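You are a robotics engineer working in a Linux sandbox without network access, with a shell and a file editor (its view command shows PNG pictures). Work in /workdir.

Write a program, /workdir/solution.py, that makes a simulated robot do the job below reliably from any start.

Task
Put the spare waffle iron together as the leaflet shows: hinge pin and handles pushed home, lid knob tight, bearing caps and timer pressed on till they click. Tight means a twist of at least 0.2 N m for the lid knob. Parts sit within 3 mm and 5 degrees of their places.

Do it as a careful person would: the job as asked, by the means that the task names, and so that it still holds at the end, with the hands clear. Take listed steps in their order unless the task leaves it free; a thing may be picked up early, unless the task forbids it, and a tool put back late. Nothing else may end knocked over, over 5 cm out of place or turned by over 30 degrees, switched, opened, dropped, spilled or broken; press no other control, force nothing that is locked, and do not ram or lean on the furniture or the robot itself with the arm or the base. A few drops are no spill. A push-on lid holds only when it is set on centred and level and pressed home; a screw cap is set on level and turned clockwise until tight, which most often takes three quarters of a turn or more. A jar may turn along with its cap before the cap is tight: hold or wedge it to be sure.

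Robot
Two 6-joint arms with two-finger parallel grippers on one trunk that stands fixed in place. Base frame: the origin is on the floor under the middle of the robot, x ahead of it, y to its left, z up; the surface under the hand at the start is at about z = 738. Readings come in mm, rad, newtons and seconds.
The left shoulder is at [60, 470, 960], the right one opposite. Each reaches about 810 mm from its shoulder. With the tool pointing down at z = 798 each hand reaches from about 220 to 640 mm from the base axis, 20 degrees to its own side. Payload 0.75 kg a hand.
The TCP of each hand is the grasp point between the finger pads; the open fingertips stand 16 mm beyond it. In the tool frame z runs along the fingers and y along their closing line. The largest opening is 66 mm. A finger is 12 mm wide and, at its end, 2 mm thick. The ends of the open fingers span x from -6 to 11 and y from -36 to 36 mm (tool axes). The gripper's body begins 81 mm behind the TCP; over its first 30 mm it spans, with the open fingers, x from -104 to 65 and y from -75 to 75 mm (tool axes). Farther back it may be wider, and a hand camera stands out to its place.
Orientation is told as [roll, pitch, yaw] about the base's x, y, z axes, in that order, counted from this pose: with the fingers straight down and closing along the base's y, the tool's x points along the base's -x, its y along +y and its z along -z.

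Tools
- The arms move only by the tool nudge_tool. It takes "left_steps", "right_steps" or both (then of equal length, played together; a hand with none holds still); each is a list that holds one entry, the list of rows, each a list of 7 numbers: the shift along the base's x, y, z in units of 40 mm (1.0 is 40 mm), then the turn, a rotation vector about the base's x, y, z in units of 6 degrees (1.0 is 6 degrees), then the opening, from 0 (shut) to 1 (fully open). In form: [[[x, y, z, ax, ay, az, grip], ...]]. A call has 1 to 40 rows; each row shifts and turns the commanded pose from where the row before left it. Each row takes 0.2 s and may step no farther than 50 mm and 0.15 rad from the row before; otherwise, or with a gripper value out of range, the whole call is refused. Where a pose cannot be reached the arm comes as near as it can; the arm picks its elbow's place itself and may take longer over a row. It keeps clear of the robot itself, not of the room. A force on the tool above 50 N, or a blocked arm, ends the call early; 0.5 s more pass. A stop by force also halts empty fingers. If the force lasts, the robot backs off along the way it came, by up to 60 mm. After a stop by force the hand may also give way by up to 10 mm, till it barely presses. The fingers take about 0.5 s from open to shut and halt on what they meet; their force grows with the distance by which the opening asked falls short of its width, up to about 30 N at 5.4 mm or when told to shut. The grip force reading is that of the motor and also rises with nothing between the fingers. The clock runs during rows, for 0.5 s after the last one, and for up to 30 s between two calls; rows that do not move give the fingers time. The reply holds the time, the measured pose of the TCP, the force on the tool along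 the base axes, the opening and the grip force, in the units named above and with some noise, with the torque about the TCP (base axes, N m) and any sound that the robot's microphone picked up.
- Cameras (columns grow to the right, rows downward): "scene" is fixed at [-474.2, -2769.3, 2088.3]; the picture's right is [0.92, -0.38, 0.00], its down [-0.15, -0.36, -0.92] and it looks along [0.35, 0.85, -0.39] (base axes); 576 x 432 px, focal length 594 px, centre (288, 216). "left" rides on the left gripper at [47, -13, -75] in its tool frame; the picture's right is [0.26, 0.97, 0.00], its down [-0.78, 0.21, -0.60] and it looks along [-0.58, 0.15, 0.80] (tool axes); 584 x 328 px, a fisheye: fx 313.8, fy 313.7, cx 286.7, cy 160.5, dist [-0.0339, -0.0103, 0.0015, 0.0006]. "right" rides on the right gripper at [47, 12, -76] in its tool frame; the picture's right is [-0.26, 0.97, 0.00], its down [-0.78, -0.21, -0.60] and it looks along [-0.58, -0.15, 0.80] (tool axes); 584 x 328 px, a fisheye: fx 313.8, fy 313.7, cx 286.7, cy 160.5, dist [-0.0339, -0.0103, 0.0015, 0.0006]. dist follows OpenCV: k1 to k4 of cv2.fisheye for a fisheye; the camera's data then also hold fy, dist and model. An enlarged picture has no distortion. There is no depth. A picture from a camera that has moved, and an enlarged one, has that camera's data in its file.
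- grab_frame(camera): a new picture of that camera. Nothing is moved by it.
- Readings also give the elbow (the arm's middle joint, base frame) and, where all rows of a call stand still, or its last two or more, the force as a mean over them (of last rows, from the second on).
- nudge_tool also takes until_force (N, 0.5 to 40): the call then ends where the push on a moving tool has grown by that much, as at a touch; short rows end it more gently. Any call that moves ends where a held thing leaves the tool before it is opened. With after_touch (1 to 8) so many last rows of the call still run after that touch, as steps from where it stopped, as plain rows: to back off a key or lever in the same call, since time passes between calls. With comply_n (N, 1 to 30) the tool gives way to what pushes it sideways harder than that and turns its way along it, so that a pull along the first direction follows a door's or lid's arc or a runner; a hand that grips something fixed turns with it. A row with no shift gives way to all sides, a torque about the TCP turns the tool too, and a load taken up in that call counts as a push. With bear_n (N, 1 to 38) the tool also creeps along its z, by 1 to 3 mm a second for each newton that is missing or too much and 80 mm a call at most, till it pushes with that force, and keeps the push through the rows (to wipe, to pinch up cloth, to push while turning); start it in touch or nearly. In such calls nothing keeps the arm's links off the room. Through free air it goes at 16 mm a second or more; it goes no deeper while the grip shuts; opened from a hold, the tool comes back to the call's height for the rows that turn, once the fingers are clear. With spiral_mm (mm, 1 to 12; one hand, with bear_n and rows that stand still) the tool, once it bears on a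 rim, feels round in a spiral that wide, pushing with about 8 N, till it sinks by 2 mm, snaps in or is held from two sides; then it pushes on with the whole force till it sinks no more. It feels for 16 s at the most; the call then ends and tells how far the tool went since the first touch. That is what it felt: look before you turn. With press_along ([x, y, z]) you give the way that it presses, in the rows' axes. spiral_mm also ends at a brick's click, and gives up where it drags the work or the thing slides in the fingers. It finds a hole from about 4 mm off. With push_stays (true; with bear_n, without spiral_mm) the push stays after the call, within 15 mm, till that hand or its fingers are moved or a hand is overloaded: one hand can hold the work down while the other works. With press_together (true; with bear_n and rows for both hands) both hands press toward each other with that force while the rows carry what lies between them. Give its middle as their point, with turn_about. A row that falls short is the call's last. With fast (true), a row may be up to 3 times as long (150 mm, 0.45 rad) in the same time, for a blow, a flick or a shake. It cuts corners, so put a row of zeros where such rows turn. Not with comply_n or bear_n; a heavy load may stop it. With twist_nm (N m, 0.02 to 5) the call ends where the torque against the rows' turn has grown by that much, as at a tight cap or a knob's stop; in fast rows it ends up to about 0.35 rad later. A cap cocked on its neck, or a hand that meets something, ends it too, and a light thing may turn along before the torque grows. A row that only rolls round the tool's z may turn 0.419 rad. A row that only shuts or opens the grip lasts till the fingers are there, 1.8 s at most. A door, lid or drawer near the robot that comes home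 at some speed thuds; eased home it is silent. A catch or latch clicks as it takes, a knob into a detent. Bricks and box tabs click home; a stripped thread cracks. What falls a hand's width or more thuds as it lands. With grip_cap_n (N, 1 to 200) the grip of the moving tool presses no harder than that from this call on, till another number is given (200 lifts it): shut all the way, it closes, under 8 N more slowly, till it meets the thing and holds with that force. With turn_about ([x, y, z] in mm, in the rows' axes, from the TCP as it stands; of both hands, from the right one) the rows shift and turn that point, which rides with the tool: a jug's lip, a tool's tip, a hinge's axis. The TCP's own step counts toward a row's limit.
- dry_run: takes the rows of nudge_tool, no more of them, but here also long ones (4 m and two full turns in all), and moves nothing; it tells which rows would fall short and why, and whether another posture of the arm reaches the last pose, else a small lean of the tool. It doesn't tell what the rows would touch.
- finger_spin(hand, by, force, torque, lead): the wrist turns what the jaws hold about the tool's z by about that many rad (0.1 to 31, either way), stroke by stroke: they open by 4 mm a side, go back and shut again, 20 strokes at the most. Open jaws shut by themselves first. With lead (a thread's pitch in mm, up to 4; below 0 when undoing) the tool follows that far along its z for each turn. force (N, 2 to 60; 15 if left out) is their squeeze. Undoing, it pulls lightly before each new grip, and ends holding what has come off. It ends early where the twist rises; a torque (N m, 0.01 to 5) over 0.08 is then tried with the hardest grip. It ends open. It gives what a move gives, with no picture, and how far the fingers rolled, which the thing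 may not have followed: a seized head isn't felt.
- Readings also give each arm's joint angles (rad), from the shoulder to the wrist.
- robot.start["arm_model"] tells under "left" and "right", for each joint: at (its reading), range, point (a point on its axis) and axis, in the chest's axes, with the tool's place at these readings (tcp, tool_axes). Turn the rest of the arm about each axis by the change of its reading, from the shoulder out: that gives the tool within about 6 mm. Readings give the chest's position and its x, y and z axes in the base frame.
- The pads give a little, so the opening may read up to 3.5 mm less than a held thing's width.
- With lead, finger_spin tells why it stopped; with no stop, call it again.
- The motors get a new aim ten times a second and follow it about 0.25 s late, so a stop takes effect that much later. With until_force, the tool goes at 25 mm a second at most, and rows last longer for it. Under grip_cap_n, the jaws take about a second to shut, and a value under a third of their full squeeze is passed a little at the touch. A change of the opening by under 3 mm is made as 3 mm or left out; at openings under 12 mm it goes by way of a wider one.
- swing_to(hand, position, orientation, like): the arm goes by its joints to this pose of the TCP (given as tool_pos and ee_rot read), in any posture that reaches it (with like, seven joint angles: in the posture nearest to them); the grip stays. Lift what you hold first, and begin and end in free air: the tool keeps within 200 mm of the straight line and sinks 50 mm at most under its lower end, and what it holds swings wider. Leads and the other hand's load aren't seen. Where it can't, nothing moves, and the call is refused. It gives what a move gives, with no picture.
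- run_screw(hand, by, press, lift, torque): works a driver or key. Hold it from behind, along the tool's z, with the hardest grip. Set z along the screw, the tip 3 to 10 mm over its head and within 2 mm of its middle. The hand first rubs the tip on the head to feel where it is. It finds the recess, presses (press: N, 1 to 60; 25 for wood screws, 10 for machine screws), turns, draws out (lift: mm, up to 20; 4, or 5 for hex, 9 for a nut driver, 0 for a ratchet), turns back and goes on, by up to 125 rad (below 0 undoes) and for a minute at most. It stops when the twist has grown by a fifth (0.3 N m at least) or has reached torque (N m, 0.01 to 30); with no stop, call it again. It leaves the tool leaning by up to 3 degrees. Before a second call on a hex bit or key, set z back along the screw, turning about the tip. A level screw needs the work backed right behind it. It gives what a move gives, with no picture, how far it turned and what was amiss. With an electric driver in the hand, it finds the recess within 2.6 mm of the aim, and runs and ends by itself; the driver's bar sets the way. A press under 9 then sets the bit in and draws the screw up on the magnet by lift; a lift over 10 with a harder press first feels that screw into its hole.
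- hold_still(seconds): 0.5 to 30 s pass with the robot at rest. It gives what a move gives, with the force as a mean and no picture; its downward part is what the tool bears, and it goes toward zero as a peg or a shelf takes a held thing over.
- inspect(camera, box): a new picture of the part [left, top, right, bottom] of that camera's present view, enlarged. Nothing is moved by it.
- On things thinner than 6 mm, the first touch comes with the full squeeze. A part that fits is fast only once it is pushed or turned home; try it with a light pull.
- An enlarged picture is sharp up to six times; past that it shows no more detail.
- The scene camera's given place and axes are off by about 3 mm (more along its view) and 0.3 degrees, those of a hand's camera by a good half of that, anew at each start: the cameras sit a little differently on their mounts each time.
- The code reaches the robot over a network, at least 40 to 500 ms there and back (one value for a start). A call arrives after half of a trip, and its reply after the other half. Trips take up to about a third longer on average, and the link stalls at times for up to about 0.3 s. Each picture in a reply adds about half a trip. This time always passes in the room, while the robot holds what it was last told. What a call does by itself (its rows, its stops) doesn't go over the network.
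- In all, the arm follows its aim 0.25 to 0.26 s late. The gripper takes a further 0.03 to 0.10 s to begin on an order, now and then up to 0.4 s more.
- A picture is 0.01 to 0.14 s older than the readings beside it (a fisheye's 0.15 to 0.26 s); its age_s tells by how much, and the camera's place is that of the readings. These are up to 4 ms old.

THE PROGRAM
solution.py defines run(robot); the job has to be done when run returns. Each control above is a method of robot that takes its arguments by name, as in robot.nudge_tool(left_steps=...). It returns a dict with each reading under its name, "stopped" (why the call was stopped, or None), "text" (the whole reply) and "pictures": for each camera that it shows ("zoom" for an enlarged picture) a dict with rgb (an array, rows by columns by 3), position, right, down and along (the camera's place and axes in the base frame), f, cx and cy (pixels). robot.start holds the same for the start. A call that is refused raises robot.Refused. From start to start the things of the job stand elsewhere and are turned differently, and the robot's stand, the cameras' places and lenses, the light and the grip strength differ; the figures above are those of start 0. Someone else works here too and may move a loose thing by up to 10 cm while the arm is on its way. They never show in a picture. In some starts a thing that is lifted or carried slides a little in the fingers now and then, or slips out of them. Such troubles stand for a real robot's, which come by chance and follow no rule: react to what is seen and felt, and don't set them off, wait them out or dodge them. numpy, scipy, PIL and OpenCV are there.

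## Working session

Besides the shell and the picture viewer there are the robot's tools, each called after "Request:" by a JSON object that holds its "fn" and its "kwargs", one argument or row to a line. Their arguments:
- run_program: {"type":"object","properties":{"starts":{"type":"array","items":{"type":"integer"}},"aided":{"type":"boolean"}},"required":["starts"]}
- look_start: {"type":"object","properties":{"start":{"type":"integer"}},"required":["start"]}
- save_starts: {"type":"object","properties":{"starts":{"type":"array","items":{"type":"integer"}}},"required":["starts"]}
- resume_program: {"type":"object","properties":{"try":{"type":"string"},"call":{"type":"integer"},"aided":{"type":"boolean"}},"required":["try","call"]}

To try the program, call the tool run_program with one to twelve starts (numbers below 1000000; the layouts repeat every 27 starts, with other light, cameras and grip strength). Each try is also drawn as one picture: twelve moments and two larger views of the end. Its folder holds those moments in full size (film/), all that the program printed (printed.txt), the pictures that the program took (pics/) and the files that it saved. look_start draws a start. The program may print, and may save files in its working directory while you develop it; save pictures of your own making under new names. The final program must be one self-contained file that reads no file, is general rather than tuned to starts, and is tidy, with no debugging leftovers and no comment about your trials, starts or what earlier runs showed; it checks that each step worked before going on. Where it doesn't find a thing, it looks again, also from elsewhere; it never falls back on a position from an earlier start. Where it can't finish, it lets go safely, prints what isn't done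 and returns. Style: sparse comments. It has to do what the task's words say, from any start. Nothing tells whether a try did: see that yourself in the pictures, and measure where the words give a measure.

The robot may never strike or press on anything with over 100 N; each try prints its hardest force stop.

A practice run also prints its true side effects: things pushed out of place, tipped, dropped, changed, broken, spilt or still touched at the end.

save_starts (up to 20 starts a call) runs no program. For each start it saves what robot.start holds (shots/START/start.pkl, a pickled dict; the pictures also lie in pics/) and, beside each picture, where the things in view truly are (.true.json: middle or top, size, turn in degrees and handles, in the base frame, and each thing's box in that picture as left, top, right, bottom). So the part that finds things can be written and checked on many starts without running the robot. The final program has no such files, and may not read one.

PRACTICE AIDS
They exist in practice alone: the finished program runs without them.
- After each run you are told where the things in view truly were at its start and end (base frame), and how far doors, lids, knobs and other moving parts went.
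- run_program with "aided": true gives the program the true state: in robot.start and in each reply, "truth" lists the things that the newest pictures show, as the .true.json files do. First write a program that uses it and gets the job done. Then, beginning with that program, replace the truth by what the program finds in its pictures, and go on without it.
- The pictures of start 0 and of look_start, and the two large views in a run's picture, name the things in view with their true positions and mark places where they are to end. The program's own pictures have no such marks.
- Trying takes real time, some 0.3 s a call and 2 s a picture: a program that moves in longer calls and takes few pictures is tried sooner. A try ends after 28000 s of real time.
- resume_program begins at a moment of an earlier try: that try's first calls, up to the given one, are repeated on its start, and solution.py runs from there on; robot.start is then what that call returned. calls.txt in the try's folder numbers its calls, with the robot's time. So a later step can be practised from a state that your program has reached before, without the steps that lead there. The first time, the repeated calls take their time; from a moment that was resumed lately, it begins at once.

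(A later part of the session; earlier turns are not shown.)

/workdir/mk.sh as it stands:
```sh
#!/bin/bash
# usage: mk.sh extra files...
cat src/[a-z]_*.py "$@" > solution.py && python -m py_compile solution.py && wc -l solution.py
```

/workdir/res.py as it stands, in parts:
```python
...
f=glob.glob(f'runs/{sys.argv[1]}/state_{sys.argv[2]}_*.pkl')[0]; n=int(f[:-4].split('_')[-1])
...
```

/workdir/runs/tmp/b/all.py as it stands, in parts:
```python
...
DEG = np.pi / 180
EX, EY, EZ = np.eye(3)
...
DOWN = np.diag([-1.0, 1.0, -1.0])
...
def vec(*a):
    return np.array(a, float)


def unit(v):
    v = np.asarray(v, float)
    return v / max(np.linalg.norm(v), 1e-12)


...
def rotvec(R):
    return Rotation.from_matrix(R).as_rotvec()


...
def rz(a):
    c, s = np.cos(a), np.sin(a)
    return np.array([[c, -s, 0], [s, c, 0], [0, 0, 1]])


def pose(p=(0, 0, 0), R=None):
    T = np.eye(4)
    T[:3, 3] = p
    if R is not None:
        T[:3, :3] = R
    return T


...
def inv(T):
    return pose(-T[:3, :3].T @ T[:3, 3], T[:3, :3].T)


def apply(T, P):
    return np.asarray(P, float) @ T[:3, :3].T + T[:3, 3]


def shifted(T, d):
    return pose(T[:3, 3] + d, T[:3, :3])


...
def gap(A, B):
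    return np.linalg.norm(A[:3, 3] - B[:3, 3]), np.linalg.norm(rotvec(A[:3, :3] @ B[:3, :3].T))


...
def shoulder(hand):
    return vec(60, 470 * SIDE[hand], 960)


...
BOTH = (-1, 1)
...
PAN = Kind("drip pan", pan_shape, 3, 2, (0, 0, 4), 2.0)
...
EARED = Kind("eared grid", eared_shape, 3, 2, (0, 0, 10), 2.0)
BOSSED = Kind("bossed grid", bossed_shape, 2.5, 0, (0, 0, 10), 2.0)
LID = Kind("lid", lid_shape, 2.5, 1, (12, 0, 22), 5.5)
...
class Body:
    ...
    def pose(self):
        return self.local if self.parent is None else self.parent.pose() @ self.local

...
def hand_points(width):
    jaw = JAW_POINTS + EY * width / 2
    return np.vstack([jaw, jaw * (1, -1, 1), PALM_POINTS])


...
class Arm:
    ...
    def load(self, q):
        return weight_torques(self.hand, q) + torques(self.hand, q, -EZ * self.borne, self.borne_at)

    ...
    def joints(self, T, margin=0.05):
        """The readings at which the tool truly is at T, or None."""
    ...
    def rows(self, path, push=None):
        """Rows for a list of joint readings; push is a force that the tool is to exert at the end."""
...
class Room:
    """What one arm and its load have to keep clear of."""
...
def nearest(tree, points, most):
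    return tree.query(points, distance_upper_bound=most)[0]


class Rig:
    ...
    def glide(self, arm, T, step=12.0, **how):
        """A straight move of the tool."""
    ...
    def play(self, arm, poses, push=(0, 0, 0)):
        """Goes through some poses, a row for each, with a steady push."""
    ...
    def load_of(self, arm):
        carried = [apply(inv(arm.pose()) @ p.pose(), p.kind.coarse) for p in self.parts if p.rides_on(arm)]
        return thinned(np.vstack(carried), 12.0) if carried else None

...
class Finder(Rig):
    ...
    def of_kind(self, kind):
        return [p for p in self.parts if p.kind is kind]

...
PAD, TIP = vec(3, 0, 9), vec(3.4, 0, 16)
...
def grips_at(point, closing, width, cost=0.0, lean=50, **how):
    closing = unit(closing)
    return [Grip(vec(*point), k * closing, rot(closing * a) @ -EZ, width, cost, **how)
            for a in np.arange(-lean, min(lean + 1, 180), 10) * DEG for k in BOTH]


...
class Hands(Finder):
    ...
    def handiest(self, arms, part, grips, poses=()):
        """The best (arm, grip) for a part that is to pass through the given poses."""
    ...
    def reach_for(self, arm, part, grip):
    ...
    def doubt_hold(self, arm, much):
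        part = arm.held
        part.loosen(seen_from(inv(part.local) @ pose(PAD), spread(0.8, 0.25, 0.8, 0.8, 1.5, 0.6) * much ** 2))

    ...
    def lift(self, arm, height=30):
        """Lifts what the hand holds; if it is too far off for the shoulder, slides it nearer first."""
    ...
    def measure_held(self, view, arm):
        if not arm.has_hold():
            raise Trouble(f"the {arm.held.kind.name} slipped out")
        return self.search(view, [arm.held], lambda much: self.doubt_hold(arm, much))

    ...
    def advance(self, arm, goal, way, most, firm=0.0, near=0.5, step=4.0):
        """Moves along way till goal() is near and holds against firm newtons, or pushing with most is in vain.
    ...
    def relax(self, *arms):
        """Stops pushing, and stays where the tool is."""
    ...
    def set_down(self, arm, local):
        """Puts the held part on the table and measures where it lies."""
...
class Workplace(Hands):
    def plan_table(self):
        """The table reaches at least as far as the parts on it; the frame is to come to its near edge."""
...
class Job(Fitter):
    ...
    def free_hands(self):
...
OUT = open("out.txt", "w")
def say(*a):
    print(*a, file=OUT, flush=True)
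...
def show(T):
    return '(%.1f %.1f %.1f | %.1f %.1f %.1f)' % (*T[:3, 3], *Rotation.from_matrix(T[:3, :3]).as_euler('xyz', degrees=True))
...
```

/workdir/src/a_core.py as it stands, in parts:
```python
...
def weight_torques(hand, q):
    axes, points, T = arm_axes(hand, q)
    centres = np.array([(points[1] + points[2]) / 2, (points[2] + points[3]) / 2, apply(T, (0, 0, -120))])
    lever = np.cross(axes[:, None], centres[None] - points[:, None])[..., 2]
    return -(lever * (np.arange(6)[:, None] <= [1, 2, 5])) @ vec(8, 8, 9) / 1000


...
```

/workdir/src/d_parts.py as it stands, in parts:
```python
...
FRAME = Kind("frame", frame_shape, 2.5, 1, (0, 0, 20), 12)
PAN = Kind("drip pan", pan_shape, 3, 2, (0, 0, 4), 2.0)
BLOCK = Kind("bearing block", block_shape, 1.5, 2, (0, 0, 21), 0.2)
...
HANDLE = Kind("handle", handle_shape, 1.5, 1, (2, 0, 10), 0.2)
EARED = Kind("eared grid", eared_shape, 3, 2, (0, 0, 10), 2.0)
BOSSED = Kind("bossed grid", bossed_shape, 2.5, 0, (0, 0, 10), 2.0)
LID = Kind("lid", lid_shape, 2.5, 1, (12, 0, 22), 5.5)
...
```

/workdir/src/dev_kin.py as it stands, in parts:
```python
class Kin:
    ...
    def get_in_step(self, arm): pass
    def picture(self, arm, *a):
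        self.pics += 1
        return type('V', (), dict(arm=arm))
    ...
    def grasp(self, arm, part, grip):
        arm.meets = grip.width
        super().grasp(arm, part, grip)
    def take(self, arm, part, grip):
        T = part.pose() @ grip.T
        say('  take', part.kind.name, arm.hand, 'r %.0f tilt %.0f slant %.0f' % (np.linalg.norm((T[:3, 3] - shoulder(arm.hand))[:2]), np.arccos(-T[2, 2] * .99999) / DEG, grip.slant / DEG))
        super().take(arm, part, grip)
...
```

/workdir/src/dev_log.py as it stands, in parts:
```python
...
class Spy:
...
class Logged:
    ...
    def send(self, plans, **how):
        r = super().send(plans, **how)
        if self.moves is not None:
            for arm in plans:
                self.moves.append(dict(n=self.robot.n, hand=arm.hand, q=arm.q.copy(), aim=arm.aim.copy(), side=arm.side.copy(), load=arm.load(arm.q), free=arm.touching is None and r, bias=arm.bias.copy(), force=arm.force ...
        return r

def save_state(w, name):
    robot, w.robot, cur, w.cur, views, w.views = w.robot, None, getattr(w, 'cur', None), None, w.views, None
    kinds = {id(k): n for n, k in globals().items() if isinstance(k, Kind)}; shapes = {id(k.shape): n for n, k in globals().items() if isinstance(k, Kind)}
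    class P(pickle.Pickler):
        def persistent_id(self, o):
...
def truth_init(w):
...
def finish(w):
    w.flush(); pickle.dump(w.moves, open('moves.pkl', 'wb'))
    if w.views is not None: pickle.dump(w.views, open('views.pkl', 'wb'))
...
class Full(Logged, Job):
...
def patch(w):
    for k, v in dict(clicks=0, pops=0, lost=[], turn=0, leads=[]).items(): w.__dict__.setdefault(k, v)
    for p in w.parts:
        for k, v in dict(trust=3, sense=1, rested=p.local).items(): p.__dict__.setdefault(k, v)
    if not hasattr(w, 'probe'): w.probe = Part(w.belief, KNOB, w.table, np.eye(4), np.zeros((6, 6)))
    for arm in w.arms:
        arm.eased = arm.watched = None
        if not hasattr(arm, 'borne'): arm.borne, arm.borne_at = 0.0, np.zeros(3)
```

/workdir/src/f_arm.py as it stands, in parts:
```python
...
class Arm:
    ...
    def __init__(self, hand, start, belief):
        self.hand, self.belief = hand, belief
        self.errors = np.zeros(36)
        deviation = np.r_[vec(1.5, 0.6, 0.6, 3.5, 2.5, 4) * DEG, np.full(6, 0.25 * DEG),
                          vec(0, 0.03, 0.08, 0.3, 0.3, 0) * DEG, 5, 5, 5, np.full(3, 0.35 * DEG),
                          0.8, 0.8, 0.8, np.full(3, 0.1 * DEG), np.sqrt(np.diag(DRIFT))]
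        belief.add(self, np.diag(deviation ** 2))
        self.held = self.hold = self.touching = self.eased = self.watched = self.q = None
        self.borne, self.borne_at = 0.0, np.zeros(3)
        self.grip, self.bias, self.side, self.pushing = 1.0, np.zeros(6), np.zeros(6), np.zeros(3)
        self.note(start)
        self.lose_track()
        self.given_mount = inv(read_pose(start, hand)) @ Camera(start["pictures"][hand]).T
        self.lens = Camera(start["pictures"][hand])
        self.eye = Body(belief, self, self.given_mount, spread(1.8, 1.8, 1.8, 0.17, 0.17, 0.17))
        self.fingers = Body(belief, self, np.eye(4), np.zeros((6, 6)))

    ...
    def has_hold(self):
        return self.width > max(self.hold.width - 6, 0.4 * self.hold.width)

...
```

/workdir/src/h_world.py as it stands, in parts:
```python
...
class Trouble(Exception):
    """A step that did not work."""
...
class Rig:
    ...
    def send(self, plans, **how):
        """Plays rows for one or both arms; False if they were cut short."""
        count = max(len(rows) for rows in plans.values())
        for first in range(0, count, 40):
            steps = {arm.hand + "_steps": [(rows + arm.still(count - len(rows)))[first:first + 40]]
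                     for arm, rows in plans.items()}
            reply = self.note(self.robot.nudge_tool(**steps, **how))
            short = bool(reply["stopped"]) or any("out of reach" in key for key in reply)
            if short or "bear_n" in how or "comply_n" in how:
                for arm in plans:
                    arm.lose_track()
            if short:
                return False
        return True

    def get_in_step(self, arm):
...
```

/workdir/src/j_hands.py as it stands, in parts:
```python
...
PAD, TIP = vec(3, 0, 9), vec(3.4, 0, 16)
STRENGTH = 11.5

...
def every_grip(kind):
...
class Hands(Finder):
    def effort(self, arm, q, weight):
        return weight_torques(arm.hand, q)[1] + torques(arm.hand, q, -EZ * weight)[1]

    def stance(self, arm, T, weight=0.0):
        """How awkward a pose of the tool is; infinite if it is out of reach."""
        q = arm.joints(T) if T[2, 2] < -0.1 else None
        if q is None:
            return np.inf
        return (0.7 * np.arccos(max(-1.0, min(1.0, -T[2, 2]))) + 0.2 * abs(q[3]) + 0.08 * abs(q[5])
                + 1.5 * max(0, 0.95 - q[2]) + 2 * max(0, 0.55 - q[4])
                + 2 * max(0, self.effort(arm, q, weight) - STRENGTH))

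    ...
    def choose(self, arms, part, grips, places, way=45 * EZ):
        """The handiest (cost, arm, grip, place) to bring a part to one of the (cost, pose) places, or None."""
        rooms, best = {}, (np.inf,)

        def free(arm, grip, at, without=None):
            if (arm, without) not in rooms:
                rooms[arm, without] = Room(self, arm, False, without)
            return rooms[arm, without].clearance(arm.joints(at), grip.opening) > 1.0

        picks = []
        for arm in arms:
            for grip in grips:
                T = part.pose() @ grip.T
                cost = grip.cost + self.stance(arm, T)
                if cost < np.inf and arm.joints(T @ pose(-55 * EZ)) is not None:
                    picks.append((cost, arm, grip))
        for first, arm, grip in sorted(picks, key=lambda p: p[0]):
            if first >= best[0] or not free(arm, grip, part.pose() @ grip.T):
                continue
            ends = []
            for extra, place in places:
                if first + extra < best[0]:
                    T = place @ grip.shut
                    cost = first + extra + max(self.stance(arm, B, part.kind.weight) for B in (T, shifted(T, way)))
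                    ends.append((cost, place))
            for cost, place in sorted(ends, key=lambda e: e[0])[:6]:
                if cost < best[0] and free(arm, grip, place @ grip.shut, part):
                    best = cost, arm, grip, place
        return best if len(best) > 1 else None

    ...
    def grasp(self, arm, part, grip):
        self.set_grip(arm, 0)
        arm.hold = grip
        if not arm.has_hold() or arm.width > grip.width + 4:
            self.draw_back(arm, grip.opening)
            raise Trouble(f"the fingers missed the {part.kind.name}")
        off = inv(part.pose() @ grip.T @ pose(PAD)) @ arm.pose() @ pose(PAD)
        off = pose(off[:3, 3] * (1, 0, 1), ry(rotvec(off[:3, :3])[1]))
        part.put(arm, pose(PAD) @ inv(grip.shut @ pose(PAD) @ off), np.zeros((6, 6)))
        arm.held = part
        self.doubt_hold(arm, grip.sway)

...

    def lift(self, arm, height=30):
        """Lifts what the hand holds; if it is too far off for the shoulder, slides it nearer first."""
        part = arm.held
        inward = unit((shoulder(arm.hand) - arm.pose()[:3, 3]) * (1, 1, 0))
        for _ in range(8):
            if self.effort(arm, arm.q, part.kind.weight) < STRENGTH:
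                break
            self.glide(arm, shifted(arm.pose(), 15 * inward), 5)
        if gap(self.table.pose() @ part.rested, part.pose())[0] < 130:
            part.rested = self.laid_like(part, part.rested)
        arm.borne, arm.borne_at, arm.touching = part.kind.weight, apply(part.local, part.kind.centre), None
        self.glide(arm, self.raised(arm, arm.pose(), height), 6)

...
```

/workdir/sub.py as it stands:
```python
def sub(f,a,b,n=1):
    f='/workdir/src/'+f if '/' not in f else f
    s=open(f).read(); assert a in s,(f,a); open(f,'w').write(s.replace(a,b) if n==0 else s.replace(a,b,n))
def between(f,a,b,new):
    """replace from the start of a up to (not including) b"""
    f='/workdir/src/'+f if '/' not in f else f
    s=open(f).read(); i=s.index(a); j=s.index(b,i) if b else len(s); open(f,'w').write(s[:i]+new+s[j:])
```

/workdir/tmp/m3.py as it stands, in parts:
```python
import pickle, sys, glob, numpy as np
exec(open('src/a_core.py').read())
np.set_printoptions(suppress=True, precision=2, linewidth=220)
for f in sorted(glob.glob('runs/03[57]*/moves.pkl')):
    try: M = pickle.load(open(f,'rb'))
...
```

```bash
cd /workdir && cat res.py; ls runs/037_start0/state_*; cat > tmp/e.py <<'EOF'
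part = w.of_kind(EARED)[0]; arm = w.left
def probe(hand, T):
    a = w.left if hand == 'left' else w.right
    w.get_in_step(a)
    A = a.command; rows = []
    for B in [shifted(T, (250, 0, 0))] + [shifted(T, (250 - d, 0, 0)) for d in range(10, 330, 10)]:
        rows.append([*map(float, (B - A)[:3, 3] / 40), *map(float, rotvec(B[:3, :3] @ A[:3, :3].T) / (6 * DEG)), 1.0]); A = B
    r = w.robot.robot.dry_run(**{hand + '_steps': [rows]})
    say('probe', hand, T[:3, 3], r['text'][:150].replace('\n', ' '))
for y, z in ((-200, 760), (-200, 800), (-200, 840), (-200, 870), (-100, 900), (0, 760), (0, 900), (-100, 1050), (-750, 760)):
    probe('right', pose((80, y, z), DOWN))
def test(name, grips, deep):
    say('=====', name)
    _, grip = w.handiest([arm], part, grips)
    say('tilt', np.arccos(-(part.pose() @ grip.T)[2, 2]) / DEG)
    w.reach_for(arm, part, grip)
    w.advance(arm, lambda: shifted(part.pose() @ grip.T, -deep * EZ), -EZ, 5.0, step=2.0)
    low = apply(inv(part.pose()) @ arm.pose(), hand_points(arm.width))[:, 2].min()
    say('lowest finger point', low)
    w.relax(arm)
    w.grasp(arm, part, grip)
    inward = unit((shoulder(arm.hand) - arm.pose()[:3, 3]) * (1, 1, 0))
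    w.lift(arm, 45)
    say('width', arm.width)
    for k in range(3):
        w.doubt_hold(arm, 2); w.measure_held(w.picture(arm), arm)
        T = arm.pose()
        w.play(arm, [shifted(T, (12 * (j % 2), 12 * (j // 2 % 2), 0)) for j in range(9)])
    w.set_down(arm, part.rested)
import traceback
for name, grips, deep in (('stud', grips_at((0, 0, 30), EX, 12.3, play=4) + grips_at((0, 0, 30), EY, 12.3, play=4), 16),
                          ('rim', [g for a in (17, 163, 197, 343, 73, 107, 253, 287) for u in [vec(np.cos(a * DEG), np.sin(a * DEG), 0)] for g in grips_at(84 * u + 28 * EZ, u, 6, play=6)], 14)):
    try: test(name, grips, deep)
    except Trouble:
        traceback.print_exc(file=OUT); w.free_hands()
EOF
python res.py 037_start0 table tmp/e.py
```

```text
"""res.py RUN STATE 'code' -> builds solution.py that resumes there"""
import sys,glob,base64,zlib,subprocess,re
f=glob.glob(f'runs/{sys.argv[1]}/state_{sys.argv[2]}_*.pkl')[0]; n=int(f[:-4].split('_')[-1])
code=sys.argv[3]
if code.endswith('.py'): code=open(code).read()
blob=base64.b64encode(zlib.compress(open(f,'rb').read())).decode()
body='\n'.join('        '+l for l in code.split('\n'))
open('tmp/exp.py','w').write(f'''
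class Dev(Full): pass
BLOB = "{blob}"
def run(robot):
    import traceback
    w = load_state(Dev, robot, BLOB, {n}); w.views = []; w.moves = []; w.reply = robot.start
    patch(w)
    try:
{body}
    except Exception:
        traceback.print_exc(file=OUT)
    finish(w)
''')
subprocess.run('./mk.sh src/dev_log.py tmp/exp.py',shell=True); print('resume',sys.argv[1],'call',n)
runs/037_start0/state_s0_312.pkl
runs/037_start0/state_s1_360.pkl
runs/037_start0/state_s2_405.pkl
runs/037_start0/state_s3_438.pkl
runs/037_start0/state_s4_486.pkl
runs/037_start0/state_s5_548.pkl
runs/037_start0/state_s6_600.pkl
runs/037_start0/state_s7_667.pkl
runs/037_start0/state_table_68.pkl
3220 solution.py
resume 037_start0 call 68
```

```bash
cd /workdir && cat > tmp/p.py <<'EOF'
from sub import *
between('src/j_hands.py', '''    def lift(self, arm, height=30):''', '''        if gap(self.table.pose() @ part.rested''', '''    def slide_nearer(self, arm):
        """Slides the held part over the table to where the shoulder lifts it with ease."""
        T, things, weight = arm.pose(), Room(self, arm).things, arm.held.kind.weight
        P = apply(T, np.vstack([self.load_of(arm), hand_points(arm.width)]))
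        apart, inward = min(12, nearest(things, P, 20).min() - 1), unit((shoulder(arm.hand) - T[:3, 3]) * (1, 1, 0))
        found = [(max(self.effort(arm, arm.q, weight), EASE), 0 * EZ)]
        for angle in np.arange(-60, 61, 15) * DEG:
            for far in range(10, 200, 10):
                shift = far * rz(angle) @ inward
                q = arm.joints(shifted(T, shift), 0.15)
                if q is None or nearest(things, P + shift, 20).min() < apart:
                    break
                found.append((max(self.effort(arm, q, weight), EASE) + far / 500, shift))
        shift = min(found, key=lambda f: f[0])[1]
        if any(shift):
            self.glide(arm, shifted(T, shift), 5)

    def lift(self, arm, height=30):
        part = arm.held
        if part.pose()[2, 3] < self.table.pose()[2, 3] + 8 and self.effort(arm, arm.q, part.kind.weight) > EASE:
            self.slide_nearer(arm)
''')
sub('src/j_hands.py', 'STRENGTH = 11.5', 'EASE, STRENGTH = 10.0, 10.5')
sub('src/j_hands.py', '+ 2 * max(0, self.effort(arm, q, weight) - STRENGTH))', '+ 0.6 * max(0, self.effort(arm, q, weight) - STRENGTH))')
sub('src/j_hands.py', 'cost = grip.cost + self.stance(arm, T)\n', 'cost = grip.cost + self.stance(arm, T, part.kind.weight)\n')
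sub('src/d_parts.py', '3, 2, (0, 0, 4), 2.0)', '3, 2, (0, 0, 4), 2.3)')
sub('src/d_parts.py', '3, 2, (0, 0, 10), 2.0)', '3, 2, (0, 0, 10), 2.8)')
sub('src/d_parts.py', '2.5, 0, (0, 0, 10), 2.0)', '2.5, 0, (0, 0, 10), 2.5)')
EOF
PYTHONPATH=. python tmp/p.py; cat sub.py; sed -n '/def lift/,/def measure_held/p' src/j_hands.py; python res.py 037_start0 table tmp/e.py
```

```text
def sub(f,a,b,n=1):
    f='/workdir/src/'+f if '/' not in f else f
    s=open(f).read(); assert a in s,(f,a); open(f,'w').write(s.replace(a,b) if n==0 else s.replace(a,b,n))
def between(f,a,b,new):
    """replace from the start of a up to (not including) b"""
    f='/workdir/src/'+f if '/' not in f else f
    s=open(f).read(); i=s.index(a); j=s.index(b,i) if b else len(s); open(f,'w').write(s[:i]+new+s[j:])
    def lift(self, arm, height=30):
        part = arm.held
        if part.pose()[2, 3] < self.table.pose()[2, 3] + 8 and self.effort(arm, arm.q, part.kind.weight) > EASE:
            self.slide_nearer(arm)
        if gap(self.table.pose() @ part.rested, part.pose())[0] < 130:
            part.rested = self.laid_like(part, part.rested)
        arm.borne, arm.borne_at, arm.touching = part.kind.weight, apply(part.local, part.kind.centre), None
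        self.glide(arm, self.raised(arm, arm.pose(), height), 6)

    def measure_held(self, view, arm):
3233 solution.py
resume 037_start0 call 68
```

Request:
{"fn": "resume_program", "kwargs": {
  "try": "037_start0",
  "call": 68,
  "aided": true
}}

```text
start 0: the program ran to its end; ended at 215 s after 52 calls; force stops 0; side effects: none; picture: runs/038_start0/film.png
truly, at the start (base frame, mm): waffle iron frame middle [591.0, -113.0, 790.0], turned -84.0 degrees; drip pan middle [762.0, -538.0, 754.0], turned -130.0 degrees; bearing block middle [337.0, -168.0, 758.0], turned -98.0 degrees; bearing block middle [457.0, -282.0, 758.0], turned 61.0 degrees; iron housing middle [337.0, 285.0, 762.0], turned 95.0 degrees; eared waffle grid middle [585.0, 185.0, 750.0], turned -87.0 degrees; bossed waffle grid middle [655.0, 442.0, 767.0], turned -12.0 degrees; iron lid middle [451.0, -560.0, 761.0], turned -77.0 degrees; hinge pin middle [332.0, -307.0, 748.0], turned -157.0 degrees; iron handle middle [393.0, -88.0, 748.0], turned -22.0 degrees; iron handle middle [699.0, -331.0, 748.0], turned -7.0 degrees; bearing cap middle [373.0, 3.0, 756.0], turned -58.0 degrees; bearing cap middle [272.0, -40.0, 756.0], turned 150.0 degrees; lid knob middle [310.0, -112.0, 748.0], turned -140.0 degrees; clip-on timer middle [423.0, -191.0, 748.0], turned -64.0 degrees
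truly, at the end (base frame, mm): waffle iron frame middle [591.0, -113.0, 790.0], turned -84.0 degrees; drip pan middle [762.0, -538.0, 754.0], turned -130.0 degrees; bearing block middle [337.0, -168.0, 758.0], turned -98.0 degrees; bearing block middle [457.0, -282.0, 758.0], turned 61.0 degrees; iron housing middle [337.0, 285.0, 762.0], turned 95.0 degrees; eared waffle grid middle [578.0, 230.0, 750.0], turned -87.0 degrees; bossed waffle grid middle [655.0, 442.0, 767.0], turned -12.0 degrees; iron lid middle [451.0, -560.0, 761.0], turned -77.0 degrees; hinge pin middle [332.0, -307.0, 748.0], turned -157.0 degrees; iron handle middle [393.0, -88.0, 748.0], turned -22.0 degrees; iron handle middle [699.0, -331.0, 748.0], turned -7.0 degrees; bearing cap middle [373.0, 3.0, 756.0], turned -58.0 degrees; bearing cap middle [272.0, -40.0, 756.0], turned 150.0 degrees; lid knob middle [310.0, -112.0, 748.0], turned -140.0 degrees; clip-on timer middle [423.0, -191.0, 748.0], turned -64.0 degrees
```

```bash
cd /workdir && cut -c1-210 runs/038_start0/out.txt | grep -v -E "bossed|frame|housing" | sed 's/ f\[.*//' | head -75
```

```text
probe right [  80. -200.  760.] right hand would fall short: row 11, 12, 13, 14, 15, 16, 17, 18, 19, 20, 21, 22, 23, 24, 25, 26, 27, 28, 29, 30, 31, 32, 33 (row 11: the arm would mee
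probe right [  80. -200.  800.] right hand would fall short: row 15, 16, 17, 18, 19, 20, 21, 22, 23, 24, 25, 26, 27, 28, 29, 30, 31, 32, 33 (row 15: the arm would meet the robot's bo
probe right [  80. -200.  840.] right hand would fall short: row 16, 17, 18, 19, 20, 21, 22, 23, 24, 25, 26, 27, 28, 29, 30, 31, 32, 33 (row 16: the arm would meet the robot's body; 
probe right [  80. -200.  870.] every row is in reach
probe right [  80. -100.  900.] every row is in reach
probe right [ 80.   0. 760.] right hand would fall short: row 11, 12, 13, 14, 15, 16, 17, 18, 19, 20, 21, 22, 23, 24, 25, 26, 27, 28, 29, 30, 31, 32, 33 (row 11: the arm would mee
probe right [ 80.   0. 900.] every row is in reach
probe right [  80. -100. 1050.] every row is in reach
probe right [  80. -750.  760.] every row is in reach
===== stud
tilt 10.005928769656792
    v70 l eared grid    ok  m0.87 n394 s 4.1 d(-2.5 5.9 0.4 | -0.2 0.2 -0.1) err [ 1.79  1.29 -0.6 ] 1.0
      adv c76 l F0.0 left 0.2 off (0.1 -0.0 0.2 | 0.0 0.0 0.1) w20.7
      adv c77 l F0.0 left 13.6 off (1.5 -0.0 13.6 | -0.1 -0.1 0.1) w20.7
      adv c78 l F0.0 left 12.9 off (1.5 -0.1 12.9 | -0.1 -0.3 0.1) w20.7
      adv c79 l F0.0 left 12.5 off (1.5 -0.0 12.5 | -0.1 -0.4 -0.0) w20.9
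      adv c80 l F1.3 left 12.5 off (1.5 0.1 12.5 | -0.3 -0.5 0.0) w20.7
      adv c81 l F3.1 left 12.6 off (0.3 0.5 12.6 | -0.1 -0.4 -0.0) w20.6
      adv c82 l F5.0 left 12.5 off (0.4 0.6 12.5 | -0.2 -0.4 0.1) w20.6
lowest finger point 18.554435829583593
Traceback (most recent call last):
  File "solution.py", line 3227, in run
    try: test(name, grips, deep)
         ~~~~^^^^^^^^^^^^^^^^^^^
  File "solution.py", line 3215, in test
    w.grasp(arm, part, grip)
    ~~~~~~~^^^^^^^^^^^^^^^^^
  File "solution.py", line 1980, in grasp
    raise Trouble(f"the fingers missed the {part.kind.name}")
<run_path>.Trouble: the fingers missed the eared grid
===== rim
tilt 0.013762499760300244
    v89 l eared grid    ok  m0.85 n388 s 2.4 d(0.8 3.4 0.3 | -0.2 0.0 0.4) err [ 0.49  1.17 -0.33] 1.1
      adv c93 l F0.0 left -2.9 off (-1.4 0.8 -2.9 | 0.5 0.4 0.1) w18.0
      adv c94 l F0.0 left 11.2 off (0.8 -0.7 11.2 | -0.0 -0.2 0.1) w17.9
      adv c95 l F1.7 left 10.4 off (2.3 -0.9 10.4 | -0.1 -0.4 0.1) w17.9
      adv c96 l F1.7 left 11.4 off (1.5 -1.4 11.4 | -0.3 -0.4 0.0) w18.0
      adv c97 l F3.9 left 11.3 off (0.4 -0.5 11.3 | -0.5 -0.6 -0.1) w18.4
      adv c98 l F5.0 left 10.7 off (-1.0 1.0 10.7 | -0.0 -0.3 -0.1) w18.0
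lowest finger point 17.662757017561084
width 7.5
    v103 l eared grid    BAD m0.77 n381 s59.5 d(-4.7 6.8 -19.2 | 12.4 4.7 -2.2) err [ 4.2   6.06 50.68] 2.8
    v103 l eared grid    ok  m0.78 n380 s21.8 d(-4.7 6.8 -19.2 | 12.5 4.8 -2.2) err [-2.41  1.08 31.62] 0.2
    v105 l eared grid    ok  m0.78 n380 s 0.9 d(0.7 0.4 -2.4 | 1.4 -0.8 -0.1) err [-2.73  1.7  32.49] -0.4
    v107 l eared grid    ok  m0.77 n375 s 2.5 d(2.9 1.1 -3.3 | 1.9 -1.4 1.4) err [-3.3   1.72 32.62] 0.4
   !! call 108 nudge_tool {'stopped': 'stopped in row 4 (left hand): the held thing left the tool; the commanded pose is now the measured one'}
Traceback (most recent call last):
  File "solution.py", line 3227, in run
    try: test(name, grips, deep)
         ~~~~^^^^^^^^^^^^^^^^^^^
  File "solution.py", line 3223, in test
    w.set_down(arm, part.rested)
    ~~~~~~~~~~^^^^^^^^^^^^^^^^^^
  File "solution.py", line 2106, in set_down
    self.measure_held(self.picture(arm), arm)
    ~~~~~~~~~~~~~~~~~^^^^^^^^^^^^^^^^^^^^^^^^
  File "solution.py", line 2024, in measure_held
    raise Trouble(f"the {arm.held.kind.name} slipped out")
<run_path>.Trouble: the eared grid slipped out
LOST c111 eared grid
```

```bash
cd /workdir && grep -A6 "take lid" runs/035_start24/out.txt | grep -E "held|take"; grep -A8 -h "take lid" runs/037_start9/out.txt | grep -E "held|take"; cat > tmp/e.py <<'EOF'
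def test(name, arm, part, grips):
    say('=====', name)
    _, grip = w.handiest([arm], part, grips)
    w.take(arm, part, grip)
    w.glide(arm, shifted(arm.pose(), 25 * EZ), 6)
    for k in range(3):
        T = arm.pose()
        w.play(arm, [shifted(T, (12 * (j % 2), 12 * (j // 2 % 2), 8 * (j % 2))) for j in range(9)])
        w.doubt_hold(arm, 2); w.measure_held(w.picture(arm), arm)
        say('   now w%.1f' % arm.width, show(inv(pose(PAD)) @ part.local @ grip.shut @ pose(PAD)))
    w.set_down(arm, part.rested)
import traceback
eared = w.of_kind(EARED)[0]
for args in (('ear', w.left, eared, [g for k in BOTH for g in grips_at((0, 98 * k, 26), EY, 34, play=6, lean=0)]),
             ('ear lean', w.left, eared, [g for k in BOTH for g in grips_at((0, 98 * k, 27.5), EY, 34, play=6, lean=40) if g.T[2, 2] > -0.9]),
             ('lid y', w.right, w.lid, grips_at((48, 0, 43), EY, 22.6, lean=30)),
             ('lid x', w.right, w.lid, grips_at((57.75, 0, 43), EX, 34.5, lean=30))):
    try: test(*args)
    except Trouble:
        traceback.print_exc(file=OUT); w.free_hands()
EOF
python res.py 037_start0 table tmp/e.py
```

```text
== take lid right c684 r 402 tilt 0 slant 0
   held w23.8 (0.1 0.0 -0.1 | -0.1 -0.2 -0.1)
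== take lid knob right c805 r 541 tilt 0 slant 0
   held w27.5 (-2.0 0.0 -1.1 | 0.7 -0.8 -0.0)
== take lid right c90 r 284 tilt 0 slant 0
   held w23.8 (0.6 -0.0 -0.7 | -0.1 -0.3 0.6)
== take lid knob right c250 r 521 tilt 0 slant 0
   held w28.2 (-1.0 -0.1 -1.5 | 0.2 -0.3 0.0)
3218 solution.py
resume 037_start0 call 68
```

Request:
{"fn": "resume_program", "kwargs": {
  "try": "037_start0",
  "call": 68,
  "aided": true
}}

```text
start 0: the program ran to its end; ended at 196 s after 28 calls; force stops 0; side effects: none; picture: runs/039_start0/film.png
truly, at the start (base frame, mm): waffle iron frame middle [591.0, -113.0, 790.0], turned -84.0 degrees; drip pan middle [762.0, -538.0, 754.0], turned -130.0 degrees; bearing block middle [337.0, -168.0, 758.0], turned -98.0 degrees; bearing block middle [457.0, -282.0, 758.0], turned 61.0 degrees; iron housing middle [337.0, 285.0, 762.0], turned 95.0 degrees; eared waffle grid middle [585.0, 185.0, 750.0], turned -87.0 degrees; bossed waffle grid middle [655.0, 442.0, 767.0], turned -12.0 degrees; iron lid middle [451.0, -560.0, 761.0], turned -77.0 degrees; hinge pin middle [332.0, -307.0, 748.0], turned -157.0 degrees; iron handle middle [393.0, -88.0, 748.0], turned -22.0 degrees; iron handle middle [699.0, -331.0, 748.0], turned -7.0 degrees; bearing cap middle [373.0, 3.0, 756.0], turned -58.0 degrees; bearing cap middle [272.0, -40.0, 756.0], turned 150.0 degrees; lid knob middle [310.0, -112.0, 748.0], turned -140.0 degrees; clip-on timer middle [423.0, -191.0, 748.0], turned -64.0 degrees
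truly, at the end (base frame, mm): waffle iron frame middle [591.0, -113.0, 790.0], turned -84.0 degrees; drip pan middle [762.0, -538.0, 754.0], turned -130.0 degrees; bearing block middle [337.0, -168.0, 758.0], turned -98.0 degrees; bearing block middle [457.0, -282.0, 758.0], turned 61.0 degrees; iron housing middle [337.0, 285.0, 762.0], turned 95.0 degrees; eared waffle grid middle [602.0, 203.0, 750.0], turned -86.0 degrees; bossed waffle grid middle [655.0, 442.0, 767.0], turned -12.0 degrees; iron lid middle [451.0, -560.0, 761.0], turned -77.0 degrees; hinge pin middle [332.0, -307.0, 748.0], turned -157.0 degrees; iron handle middle [393.0, -88.0, 748.0], turned -22.0 degrees; iron handle middle [699.0, -331.0, 748.0], turned -7.0 degrees; bearing cap middle [373.0, 3.0, 756.0], turned -58.0 degrees; bearing cap middle [272.0, -40.0, 756.0], turned 150.0 degrees; lid knob middle [310.0, -112.0, 748.0], turned -140.0 degrees; clip-on timer middle [423.0, -191.0, 748.0], turned -64.0 degrees
```

```bash
cd /workdir && grep -E "====|take|held|now|!!|Trouble" runs/039_start0/out.txt | cut -c1-200
```

```text
===== ear
== take eared grid left c68 r 523 tilt 0 slant 0
   held w35.0 (0.2 -0.1 1.0 | 5.5 -0.2 -0.1)
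   !! call 79 nudge_tool {'stopped': 'stopped in row 4 (left hand): the held thing left the tool; the commanded pose is now the measured one'}
    w.doubt_hold(arm, 2); w.measure_held(w.picture(arm), arm)
  File "solution.py", line 2024, in measure_held
    raise Trouble(f"the {arm.held.kind.name} slipped out")
<run_path>.Trouble: the eared grid slipped out
===== ear lean
== take eared grid left c82 r 509 tilt 30 slant 0
   held w34.2 (-0.5 0.0 0.2 | 0.7 -2.4 -1.7)
   !! call 93 nudge_tool {'stopped': 'stopped in row 3 (left hand): the held thing left the tool; the commanded pose is now the measured one'}
    w.doubt_hold(arm, 2); w.measure_held(w.picture(arm), arm)
  File "solution.py", line 2024, in measure_held
    raise Trouble(f"the {arm.held.kind.name} slipped out")
<run_path>.Trouble: the eared grid slipped out
    w.doubt_hold(arm, 2); w.measure_held(w.picture(arm), arm)
  File "solution.py", line 2024, in measure_held
    raise Trouble(f"the {arm.held.kind.name} slipped out")
<run_path>.Trouble: the eared grid slipped out
```

```bash
cd /workdir && cat > tmp/m4.py <<'EOF'
import pickle, sys, glob, re, numpy as np
exec(open('src/a_core.py').read())
np.set_printoptions(suppress=True, precision=2, linewidth=220)
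GIVE = vec(0.88, 0.23, 0.23, 0.85, 0.9, 3.0)
assumed = {'eared grid': 2.0, 'drip pan': 2.0, 'bossed grid': 2.0, 'lid': 5.5}
for f in sorted(glob.glob('runs/03[57]*/moves.pkl')):
    M = pickle.load(open(f,'rb'))
    takes = [(int(c), n, h) for n, h, c in re.findall(r'== take (.*) (left|right) c(\d+)', open(f.replace('moves.pkl','out.txt')).read())]
    for hand in ('left','right'):
        ms = [m for m in M if m['hand']==hand and m['free']]
        def held(m):
            t = [t for t in takes if t[0] <= m['n'] and t[2] == hand]
            return t[-1][1] if t and abs(m['load'][1]-weight_torques(hand, m['q'])[1]) > 0.4 and m['n'] - t[-1][0] < 60 else None
        names = [n for n in assumed if any(held(m) == n for m in ms)]
        if not names: continue
        out = {n: [] for n in names}
        for j in (1, 2, 3, 4):
            A, y = [], []
            for m in ms:
                W = weight_torques(hand, m['q']); h = held(m)
                if abs(m['side'][j]) > 0.99 and (h in names or abs(m['load'][1]-W[1]) < 0.4) and not (j == 1 and h and m['side'][1] < 0 and m['load'][1] > 10):
                    A.append([1, W[j], m['side'][j], m['side'][j]*abs(m['load'][j])] + [-(m['load'][j]-W[j])/assumed[n]*GIVE[j]*(h==n) for n in names]); y.append((m['aim']-m['q'])[j]/DEG)
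            A, y = np.array(A), np.array(y); w = np.ones(len(y))
            for _ in range(5):
                c = np.linalg.lstsq(A*w[:,None], y*w, rcond=None)[0]; r = y-A@c; w = 1/np.sqrt(1+(r/0.15)**2)
            sd = np.sqrt(np.diag(np.linalg.pinv(A.T@A)))*1.5*np.median(abs(r))
            for k, n in enumerate(names): out[n].append('%.1f±%.1f' % (c[4+k], sd[4+k]))
        for n in names: print(f[5:16], hand[0], '%-12s' % n, *out[n])
EOF
python tmp/m4.py | sort -k3,3
```

```text
035_start24 l bossed grid  3.1±0.8 2.2±2.3 2.9±2.8 3.6±1.3
035_start24 r drip pan     0.3±1.2 0.1±4.2 -0.0±2.1 0.8±2.4
037_start0/ r drip pan     0.9±1.1 -6.1±3.8 -1.4±5.1 2.2±1.8
037_start17 r drip pan     15.4±0.8 4.6±0.8 2.3±1.9 -0.9±1.1
037_start2/ r drip pan     -0.9±1.5 10.5±3.2 5.5±3.3 2.7±2.6
037_start22 r drip pan     0.5±0.8 2.3±1.7 -0.1±1.5 -2.3±1.6
037_start4/ r drip pan     1.4±1.1 -3.5±2.5 3.0±1.0 -7.5±1.9
037_start6/ r drip pan     3.0±0.6 -1.1±1.9 0.5±1.7 5.9±3.2
037_start9/ r drip pan     -0.5±0.5 -2.3±2.0 -0.4±2.4 -1.0±1.8
035_start24 l eared grid   3.0±1.2 2.0±1.9 14.5±3.3 1.8±1.1
037_start0/ l eared grid   3.6±0.5 3.5±1.2 2.4±0.7 -3.6±1.8
037_start2/ l eared grid   2.0±0.7 2.2±1.2 4.2±0.7 0.1±1.7
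037_start22 l eared grid   12.5±0.8 1.7±2.0 4.1±0.6 4.5±2.3
037_start6/ l eared grid   3.5±0.3 2.3±0.9 2.2±0.8 2.4±0.7
035_start24 r lid          7.5±1.2 5.4±3.0 21.7±5.4 17.9±10.0
037_start9/ r lid          4.7±1.1 4.8±3.6 6.7±6.2 55.4±42.7
```

```bash
cd /workdir && cat > tmp/p.py <<'EOF'
from sub import *
sub('h_world.py', '''            if short:
                return False
        return True
''', '''            for arm in plans:
                if arm.held and "left the tool" in str(reply["stopped"]) and f"{arm.hand} hand" in reply["stopped"]:
                    arm.slipped = True
                    raise Trouble(f"the {arm.held.kind.name} slipped out")
            if short:
                return False
        return True
''')
sub('f_arm.py', '''        return self.width > max(self.hold.width - 6, 0.4 * self.hold.width)''', '''        return not self.slipped and self.width > max(self.hold.width - 6, 0.4 * self.hold.width)''')
sub('f_arm.py', '''        self.borne, self.borne_at = 0.0, np.zeros(3)''', '''        self.borne, self.borne_at, self.slipped = 0.0, np.zeros(3), False''')
sub('j_hands.py', '''        arm.hold = grip
''', '''        arm.hold, arm.slipped = grip, False
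''')
sub('dev_log.py', '''        arm.eased = arm.watched = None
''', '''        arm.eased = arm.watched = None; arm.slipped = False
''')
EOF
PYTHONPATH=. python tmp/p.py; cat > exp15.py <<'EOF'

def run(robot):
    import traceback
    w = Full(Spy(robot)); w.moves = []
    truth_init(w); w.plan_table(); w.lanes = []
    def test(name, arm, part, grips):
        say('=====', name)
        _, grip = w.handiest([arm], part, grips)
        w.take(arm, part, grip)
        w.glide(arm, shifted(arm.pose(), 20 * EZ), 6)
        for k in (0, 4, 10, 16):
            T = arm.pose()
            w.play(arm, [shifted(T, (k * (j % 2), k * (j // 2 % 2), k * (j % 2))) for j in range(13)])
            w.doubt_hold(arm, 2); w.measure_held(w.picture(arm), arm)
            say('   now %d w%.1f' % (k, arm.width), show(inv(pose(PAD)) @ part.local @ grip.shut @ pose(PAD)))
        w.set_down(arm, part.rested)
    eared = w.of_kind(EARED)[0]
    for args in (('lid y', w.right, w.lid, grips_at((48, 0, 43), EY, 22.6, lean=30)),
                 ('bossed', w.left, w.of_kind(BOSSED)[0], every_grip(BOSSED)),
                 ('pan', w.right, w.of_kind(PAN)[0], every_grip(PAN)),
                 ('ear side', w.left, eared, [g for k in BOTH for g in grips_at((0, 105 * k, 14), EX, 28, lean=20)])):
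        try: test(*args)
        except Trouble as t:
            say('TROUBLE', t)
            try: w.free_hands()
            except Trouble: pass
    finish(w)
EOF
./mk.sh src/dev_log.py exp15.py
```

```text
3217 solution.py
```

Request:
{"fn": "run_program", "kwargs": {
  "starts": [0,2,4,17],
  "aided": true
}}

```text
start 0: the program ran to its end; ended at 293 s after 168 calls; force stops 0; side effects: none; picture: runs/040_start0/film.png
truly, at the start (base frame, mm): waffle iron frame middle [591.0, -113.0, 790.0], turned -84.0 degrees; drip pan middle [762.0, -538.0, 754.0], turned -130.0 degrees; bearing block middle [337.0, -168.0, 758.0], turned -98.0 degrees; bearing block middle [457.0, -282.0, 758.0], turned 61.0 degrees; iron housing middle [337.0, 285.0, 762.0], turned 95.0 degrees; eared waffle grid middle [585.0, 185.0, 750.0], turned -87.0 degrees; bossed waffle grid middle [655.0, 442.0, 767.0], turned -12.0 degrees; iron lid middle [451.0, -560.0, 761.0], turned -77.0 degrees; hinge pin middle [332.0, -307.0, 748.0], turned -157.0 degrees; iron handle middle [393.0, -88.0, 748.0], turned -22.0 degrees; iron handle middle [699.0, -331.0, 748.0], turned -7.0 degrees; bearing cap middle [373.0, 3.0, 756.0], turned -58.0 degrees; bearing cap middle [272.0, -40.0, 756.0], turned 150.0 degrees; lid knob middle [310.0, -112.0, 748.0], turned -140.0 degrees; clip-on timer middle [423.0, -191.0, 748.0], turned -64.0 degrees
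truly, at the end (base frame, mm): waffle iron frame middle [591.0, -113.0, 790.0], turned -84.0 degrees; drip pan middle [685.0, -517.0, 754.0], turned -131.0 degrees; bearing block middle [337.0, -168.0, 758.0], turned -98.0 degrees; bearing block middle [457.0, -282.0, 758.0], turned 61.0 degrees; iron housing middle [337.0, 285.0, 762.0], turned 95.0 degrees; eared waffle grid middle [580.0, 190.0, 750.0], turned -88.0 degrees; bossed waffle grid middle [600.0, 459.0, 767.0], turned -10.0 degrees; iron lid middle [446.0, -561.0, 761.0], turned -77.0 degrees; hinge pin middle [332.0, -307.0, 748.0], turned -157.0 degrees; iron handle middle [393.0, -88.0, 748.0], turned -22.0 degrees; iron handle middle [699.0, -331.0, 748.0], turned -7.0 degrees; bearing cap middle [373.0, 3.0, 756.0], turned -58.0 degrees; bearing cap middle [272.0, -40.0, 756.0], turned 150.0 degrees; clip-on timer middle [423.0, -191.0, 748.0], turned -64.0 degrees; leaflet middle [852.0, -114.0, 871.0], turned -84.0 degrees
truly, parts that move: high chair tray turns from 0 (shut) to 95 (open) degrees: -0 at the start, -0 to -0 on the way, -0 at the end

start 2: the program ran to its end; ended at 326 s after 168 calls; force stops 0; side effects: none; picture: runs/040_start2/film.png
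truly, at the start (base frame, mm): waffle iron frame middle [586.0, -157.0, 796.0], turned -91.0 degrees; drip pan middle [635.0, -626.0, 760.0], turned -34.0 degrees; bearing block middle [375.0, -37.0, 764.0], turned -154.0 degrees; bearing block middle [265.0, -93.0, 764.0], turned 77.0 degrees; iron housing middle [377.0, 255.0, 768.0], turned -89.0 degrees; eared waffle grid middle [610.0, 142.0, 756.0], turned -91.0 degrees; bossed waffle grid middle [697.0, 367.0, 773.0], turned -17.0 degrees; iron lid middle [370.0, -579.0, 767.0], turned -95.0 degrees; hinge pin middle [408.0, -232.0, 754.0], turned -179.0 degrees; iron handle middle [656.0, -404.0, 754.0], turned -153.0 degrees; iron handle middle [540.0, -387.0, 754.0], turned 31.0 degrees; bearing cap middle [436.0, -104.0, 762.0], turned -120.0 degrees; bearing cap middle [309.0, -152.0, 762.0], turned 5.0 degrees; lid knob middle [301.0, -216.0, 754.0], turned -180.0 degrees; clip-on timer middle [343.0, -273.0, 754.0], turned -162.0 degrees
truly, at the end (base frame, mm): waffle iron frame middle [586.0, -157.0, 796.0], turned -91.0 degrees; drip pan middle [612.0, -596.0, 760.0], turned -35.0 degrees; bearing block middle [375.0, -37.0, 764.0], turned -154.0 degrees; iron housing middle [377.0, 255.0, 768.0], turned -89.0 degrees; eared waffle grid middle [572.0, 169.0, 756.0], turned -92.0 degrees; bossed waffle grid middle [635.0, 392.0, 773.0], turned -20.0 degrees; iron lid middle [372.0, -578.0, 767.0], turned -95.0 degrees; hinge pin middle [408.0, -232.0, 754.0], turned -179.0 degrees; iron handle middle [656.0, -404.0, 754.0], turned -153.0 degrees; iron handle middle [540.0, -387.0, 754.0], turned 31.0 degrees; bearing cap middle [436.0, -104.0, 762.0], turned -120.0 degrees; bearing cap middle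 [309.0, -152.0, 762.0], turned 5.0 degrees; clip-on timer middle [343.0, -273.0, 754.0], turned -162.0 degrees
truly, parts that move: high chair tray turns from 0 (shut) to 95 (open) degrees: -0 at the start, -0 to -0 on the way, -0 at the end

start 4: the program ran to its end; ended at 273 s after 162 calls; force stops 0; side effects: none; picture: runs/040_start4/film.png
truly, at the start (base frame, mm): waffle iron frame middle [683.0, -225.0, 796.0], turned -90.0 degrees; drip pan middle [757.0, -643.0, 760.0], turned -39.0 degrees; bearing block middle [353.0, -309.0, 764.0], turned -163.0 degrees; bearing block middle [529.0, -113.0, 764.0], turned -139.0 degrees; iron housing middle [426.0, 138.0, 768.0], turned -91.0 degrees; eared waffle grid middle [683.0, 103.0, 756.0], turned -88.0 degrees; bossed waffle grid middle [717.0, 330.0, 773.0], turned 2.0 degrees; iron lid middle [444.0, -664.0, 767.0], turned -90.0 degrees; hinge pin middle [490.0, -237.0, 754.0], turned -53.0 degrees; iron handle middle [487.0, -331.0, 754.0], turned -112.0 degrees; iron handle middle [578.0, -451.0, 754.0], turned -80.0 degrees; bearing cap middle [336.0, -138.0, 762.0], turned 174.0 degrees; bearing cap middle [435.0, -149.0, 762.0], turned 49.0 degrees; lid knob middle [382.0, -382.0, 754.0], turned 176.0 degrees; clip-on timer middle [711.0, -449.0, 754.0], turned 13.0 degrees
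truly, at the end (base frame, mm): waffle iron frame middle [683.0, -225.0, 796.0], turned -90.0 degrees; drip pan middle [687.0, -617.0, 760.0], turned -39.0 degrees; bearing block middle [353.0, -309.0, 764.0], turned -163.0 degrees; iron housing middle [426.0, 138.0, 768.0], turned -91.0 degrees; eared waffle grid middle [682.0, 102.0, 757.0], turned -89.0 degrees; bossed waffle grid middle [628.0, 372.0, 773.0], turned 0.0 degrees; iron lid middle [438.0, -666.0, 767.0], turned -90.0 degrees; hinge pin middle [490.0, -237.0, 754.0], turned -53.0 degrees; iron handle middle [487.0, -331.0, 754.0], turned -112.0 degrees; iron handle middle [578.0, -451.0, 754.0], turned -80.0 degrees; bearing cap middle [336.0, -138.0, 762.0], turned 174.0 degrees; bearing cap middle [435.0, -149.0, 762.0], turned 49.0 degrees; lid knob middle [382.0, -382.0, 754.0], turned 176.0 degrees; clip-on timer middle [711.0, -449.0, 754.0], turned 13.0 degrees
truly, parts that move: high chair tray turns from 0 (shut) to 95 (open) degrees: -0 at the start, -0 to -0 on the way, -0 at the end

start 17: the program ran to its end; ended at 284 s after 165 calls; force stops 0; side effects: none; picture: runs/040_start17/film.png
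truly, at the start (base frame, mm): waffle iron frame middle [630.0, -215.0, 793.0], turned -89.0 degrees; drip pan middle [704.0, -694.0, 757.0], turned 119.0 degrees; bearing block middle [378.0, -106.0, 761.0], turned -138.0 degrees; bearing block middle [425.0, -229.0, 761.0], turned 94.0 degrees; iron housing middle [363.0, 165.0, 766.0], turned -86.0 degrees; eared waffle grid middle [617.0, 94.0, 754.0], turned -86.0 degrees; bossed waffle grid middle [688.0, 318.0, 770.0], turned 93.0 degrees; iron lid middle [441.0, -627.0, 764.0], turned -83.0 degrees; hinge pin middle [295.0, -229.0, 751.0], turned 173.0 degrees; iron handle middle [436.0, -340.0, 751.0], turned -78.0 degrees; iron handle middle [735.0, -517.0, 751.0], turned -169.0 degrees; bearing cap middle [458.0, -95.0, 759.0], turned -76.0 degrees; bearing cap middle [361.0, -220.0, 759.0], turned -116.0 degrees; lid knob middle [448.0, -159.0, 752.0], turned -20.0 degrees; clip-on timer middle [595.0, -491.0, 751.0], turned -56.0 degrees
truly, at the end (base frame, mm): waffle iron frame middle [630.0, -215.0, 793.0], turned -89.0 degrees; drip pan middle [614.0, -694.0, 757.0], turned 119.0 degrees; bearing block middle [378.0, -106.0, 761.0], turned -138.0 degrees; bearing block middle [425.0, -229.0, 761.0], turned 94.0 degrees; iron housing middle [361.0, 167.0, 766.0], turned -85.0 degrees; eared waffle grid middle [570.0, 148.0, 754.0], turned -89.0 degrees; bossed waffle grid middle [619.0, 350.0, 770.0], turned 87.0 degrees; iron lid middle [441.0, -628.0, 764.0], turned -83.0 degrees; iron handle middle [436.0, -340.0, 751.0], turned -78.0 degrees; iron handle middle [735.0, -517.0, 751.0], turned -169.0 degrees; bearing cap middle [458.0, -95.0, 759.0], turned -76.0 degrees; bearing cap middle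 [361.0, -220.0, 759.0], turned -116.0 degrees; lid knob middle [448.0, -159.0, 752.0], turned -20.0 degrees; clip-on timer middle [595.0, -491.0, 751.0], turned -56.0 degrees
truly, parts that move: high chair tray turns from 0 (shut) to 95 (open) degrees: -0 at the start, -0 to -0 on the way, -0 at the end
```

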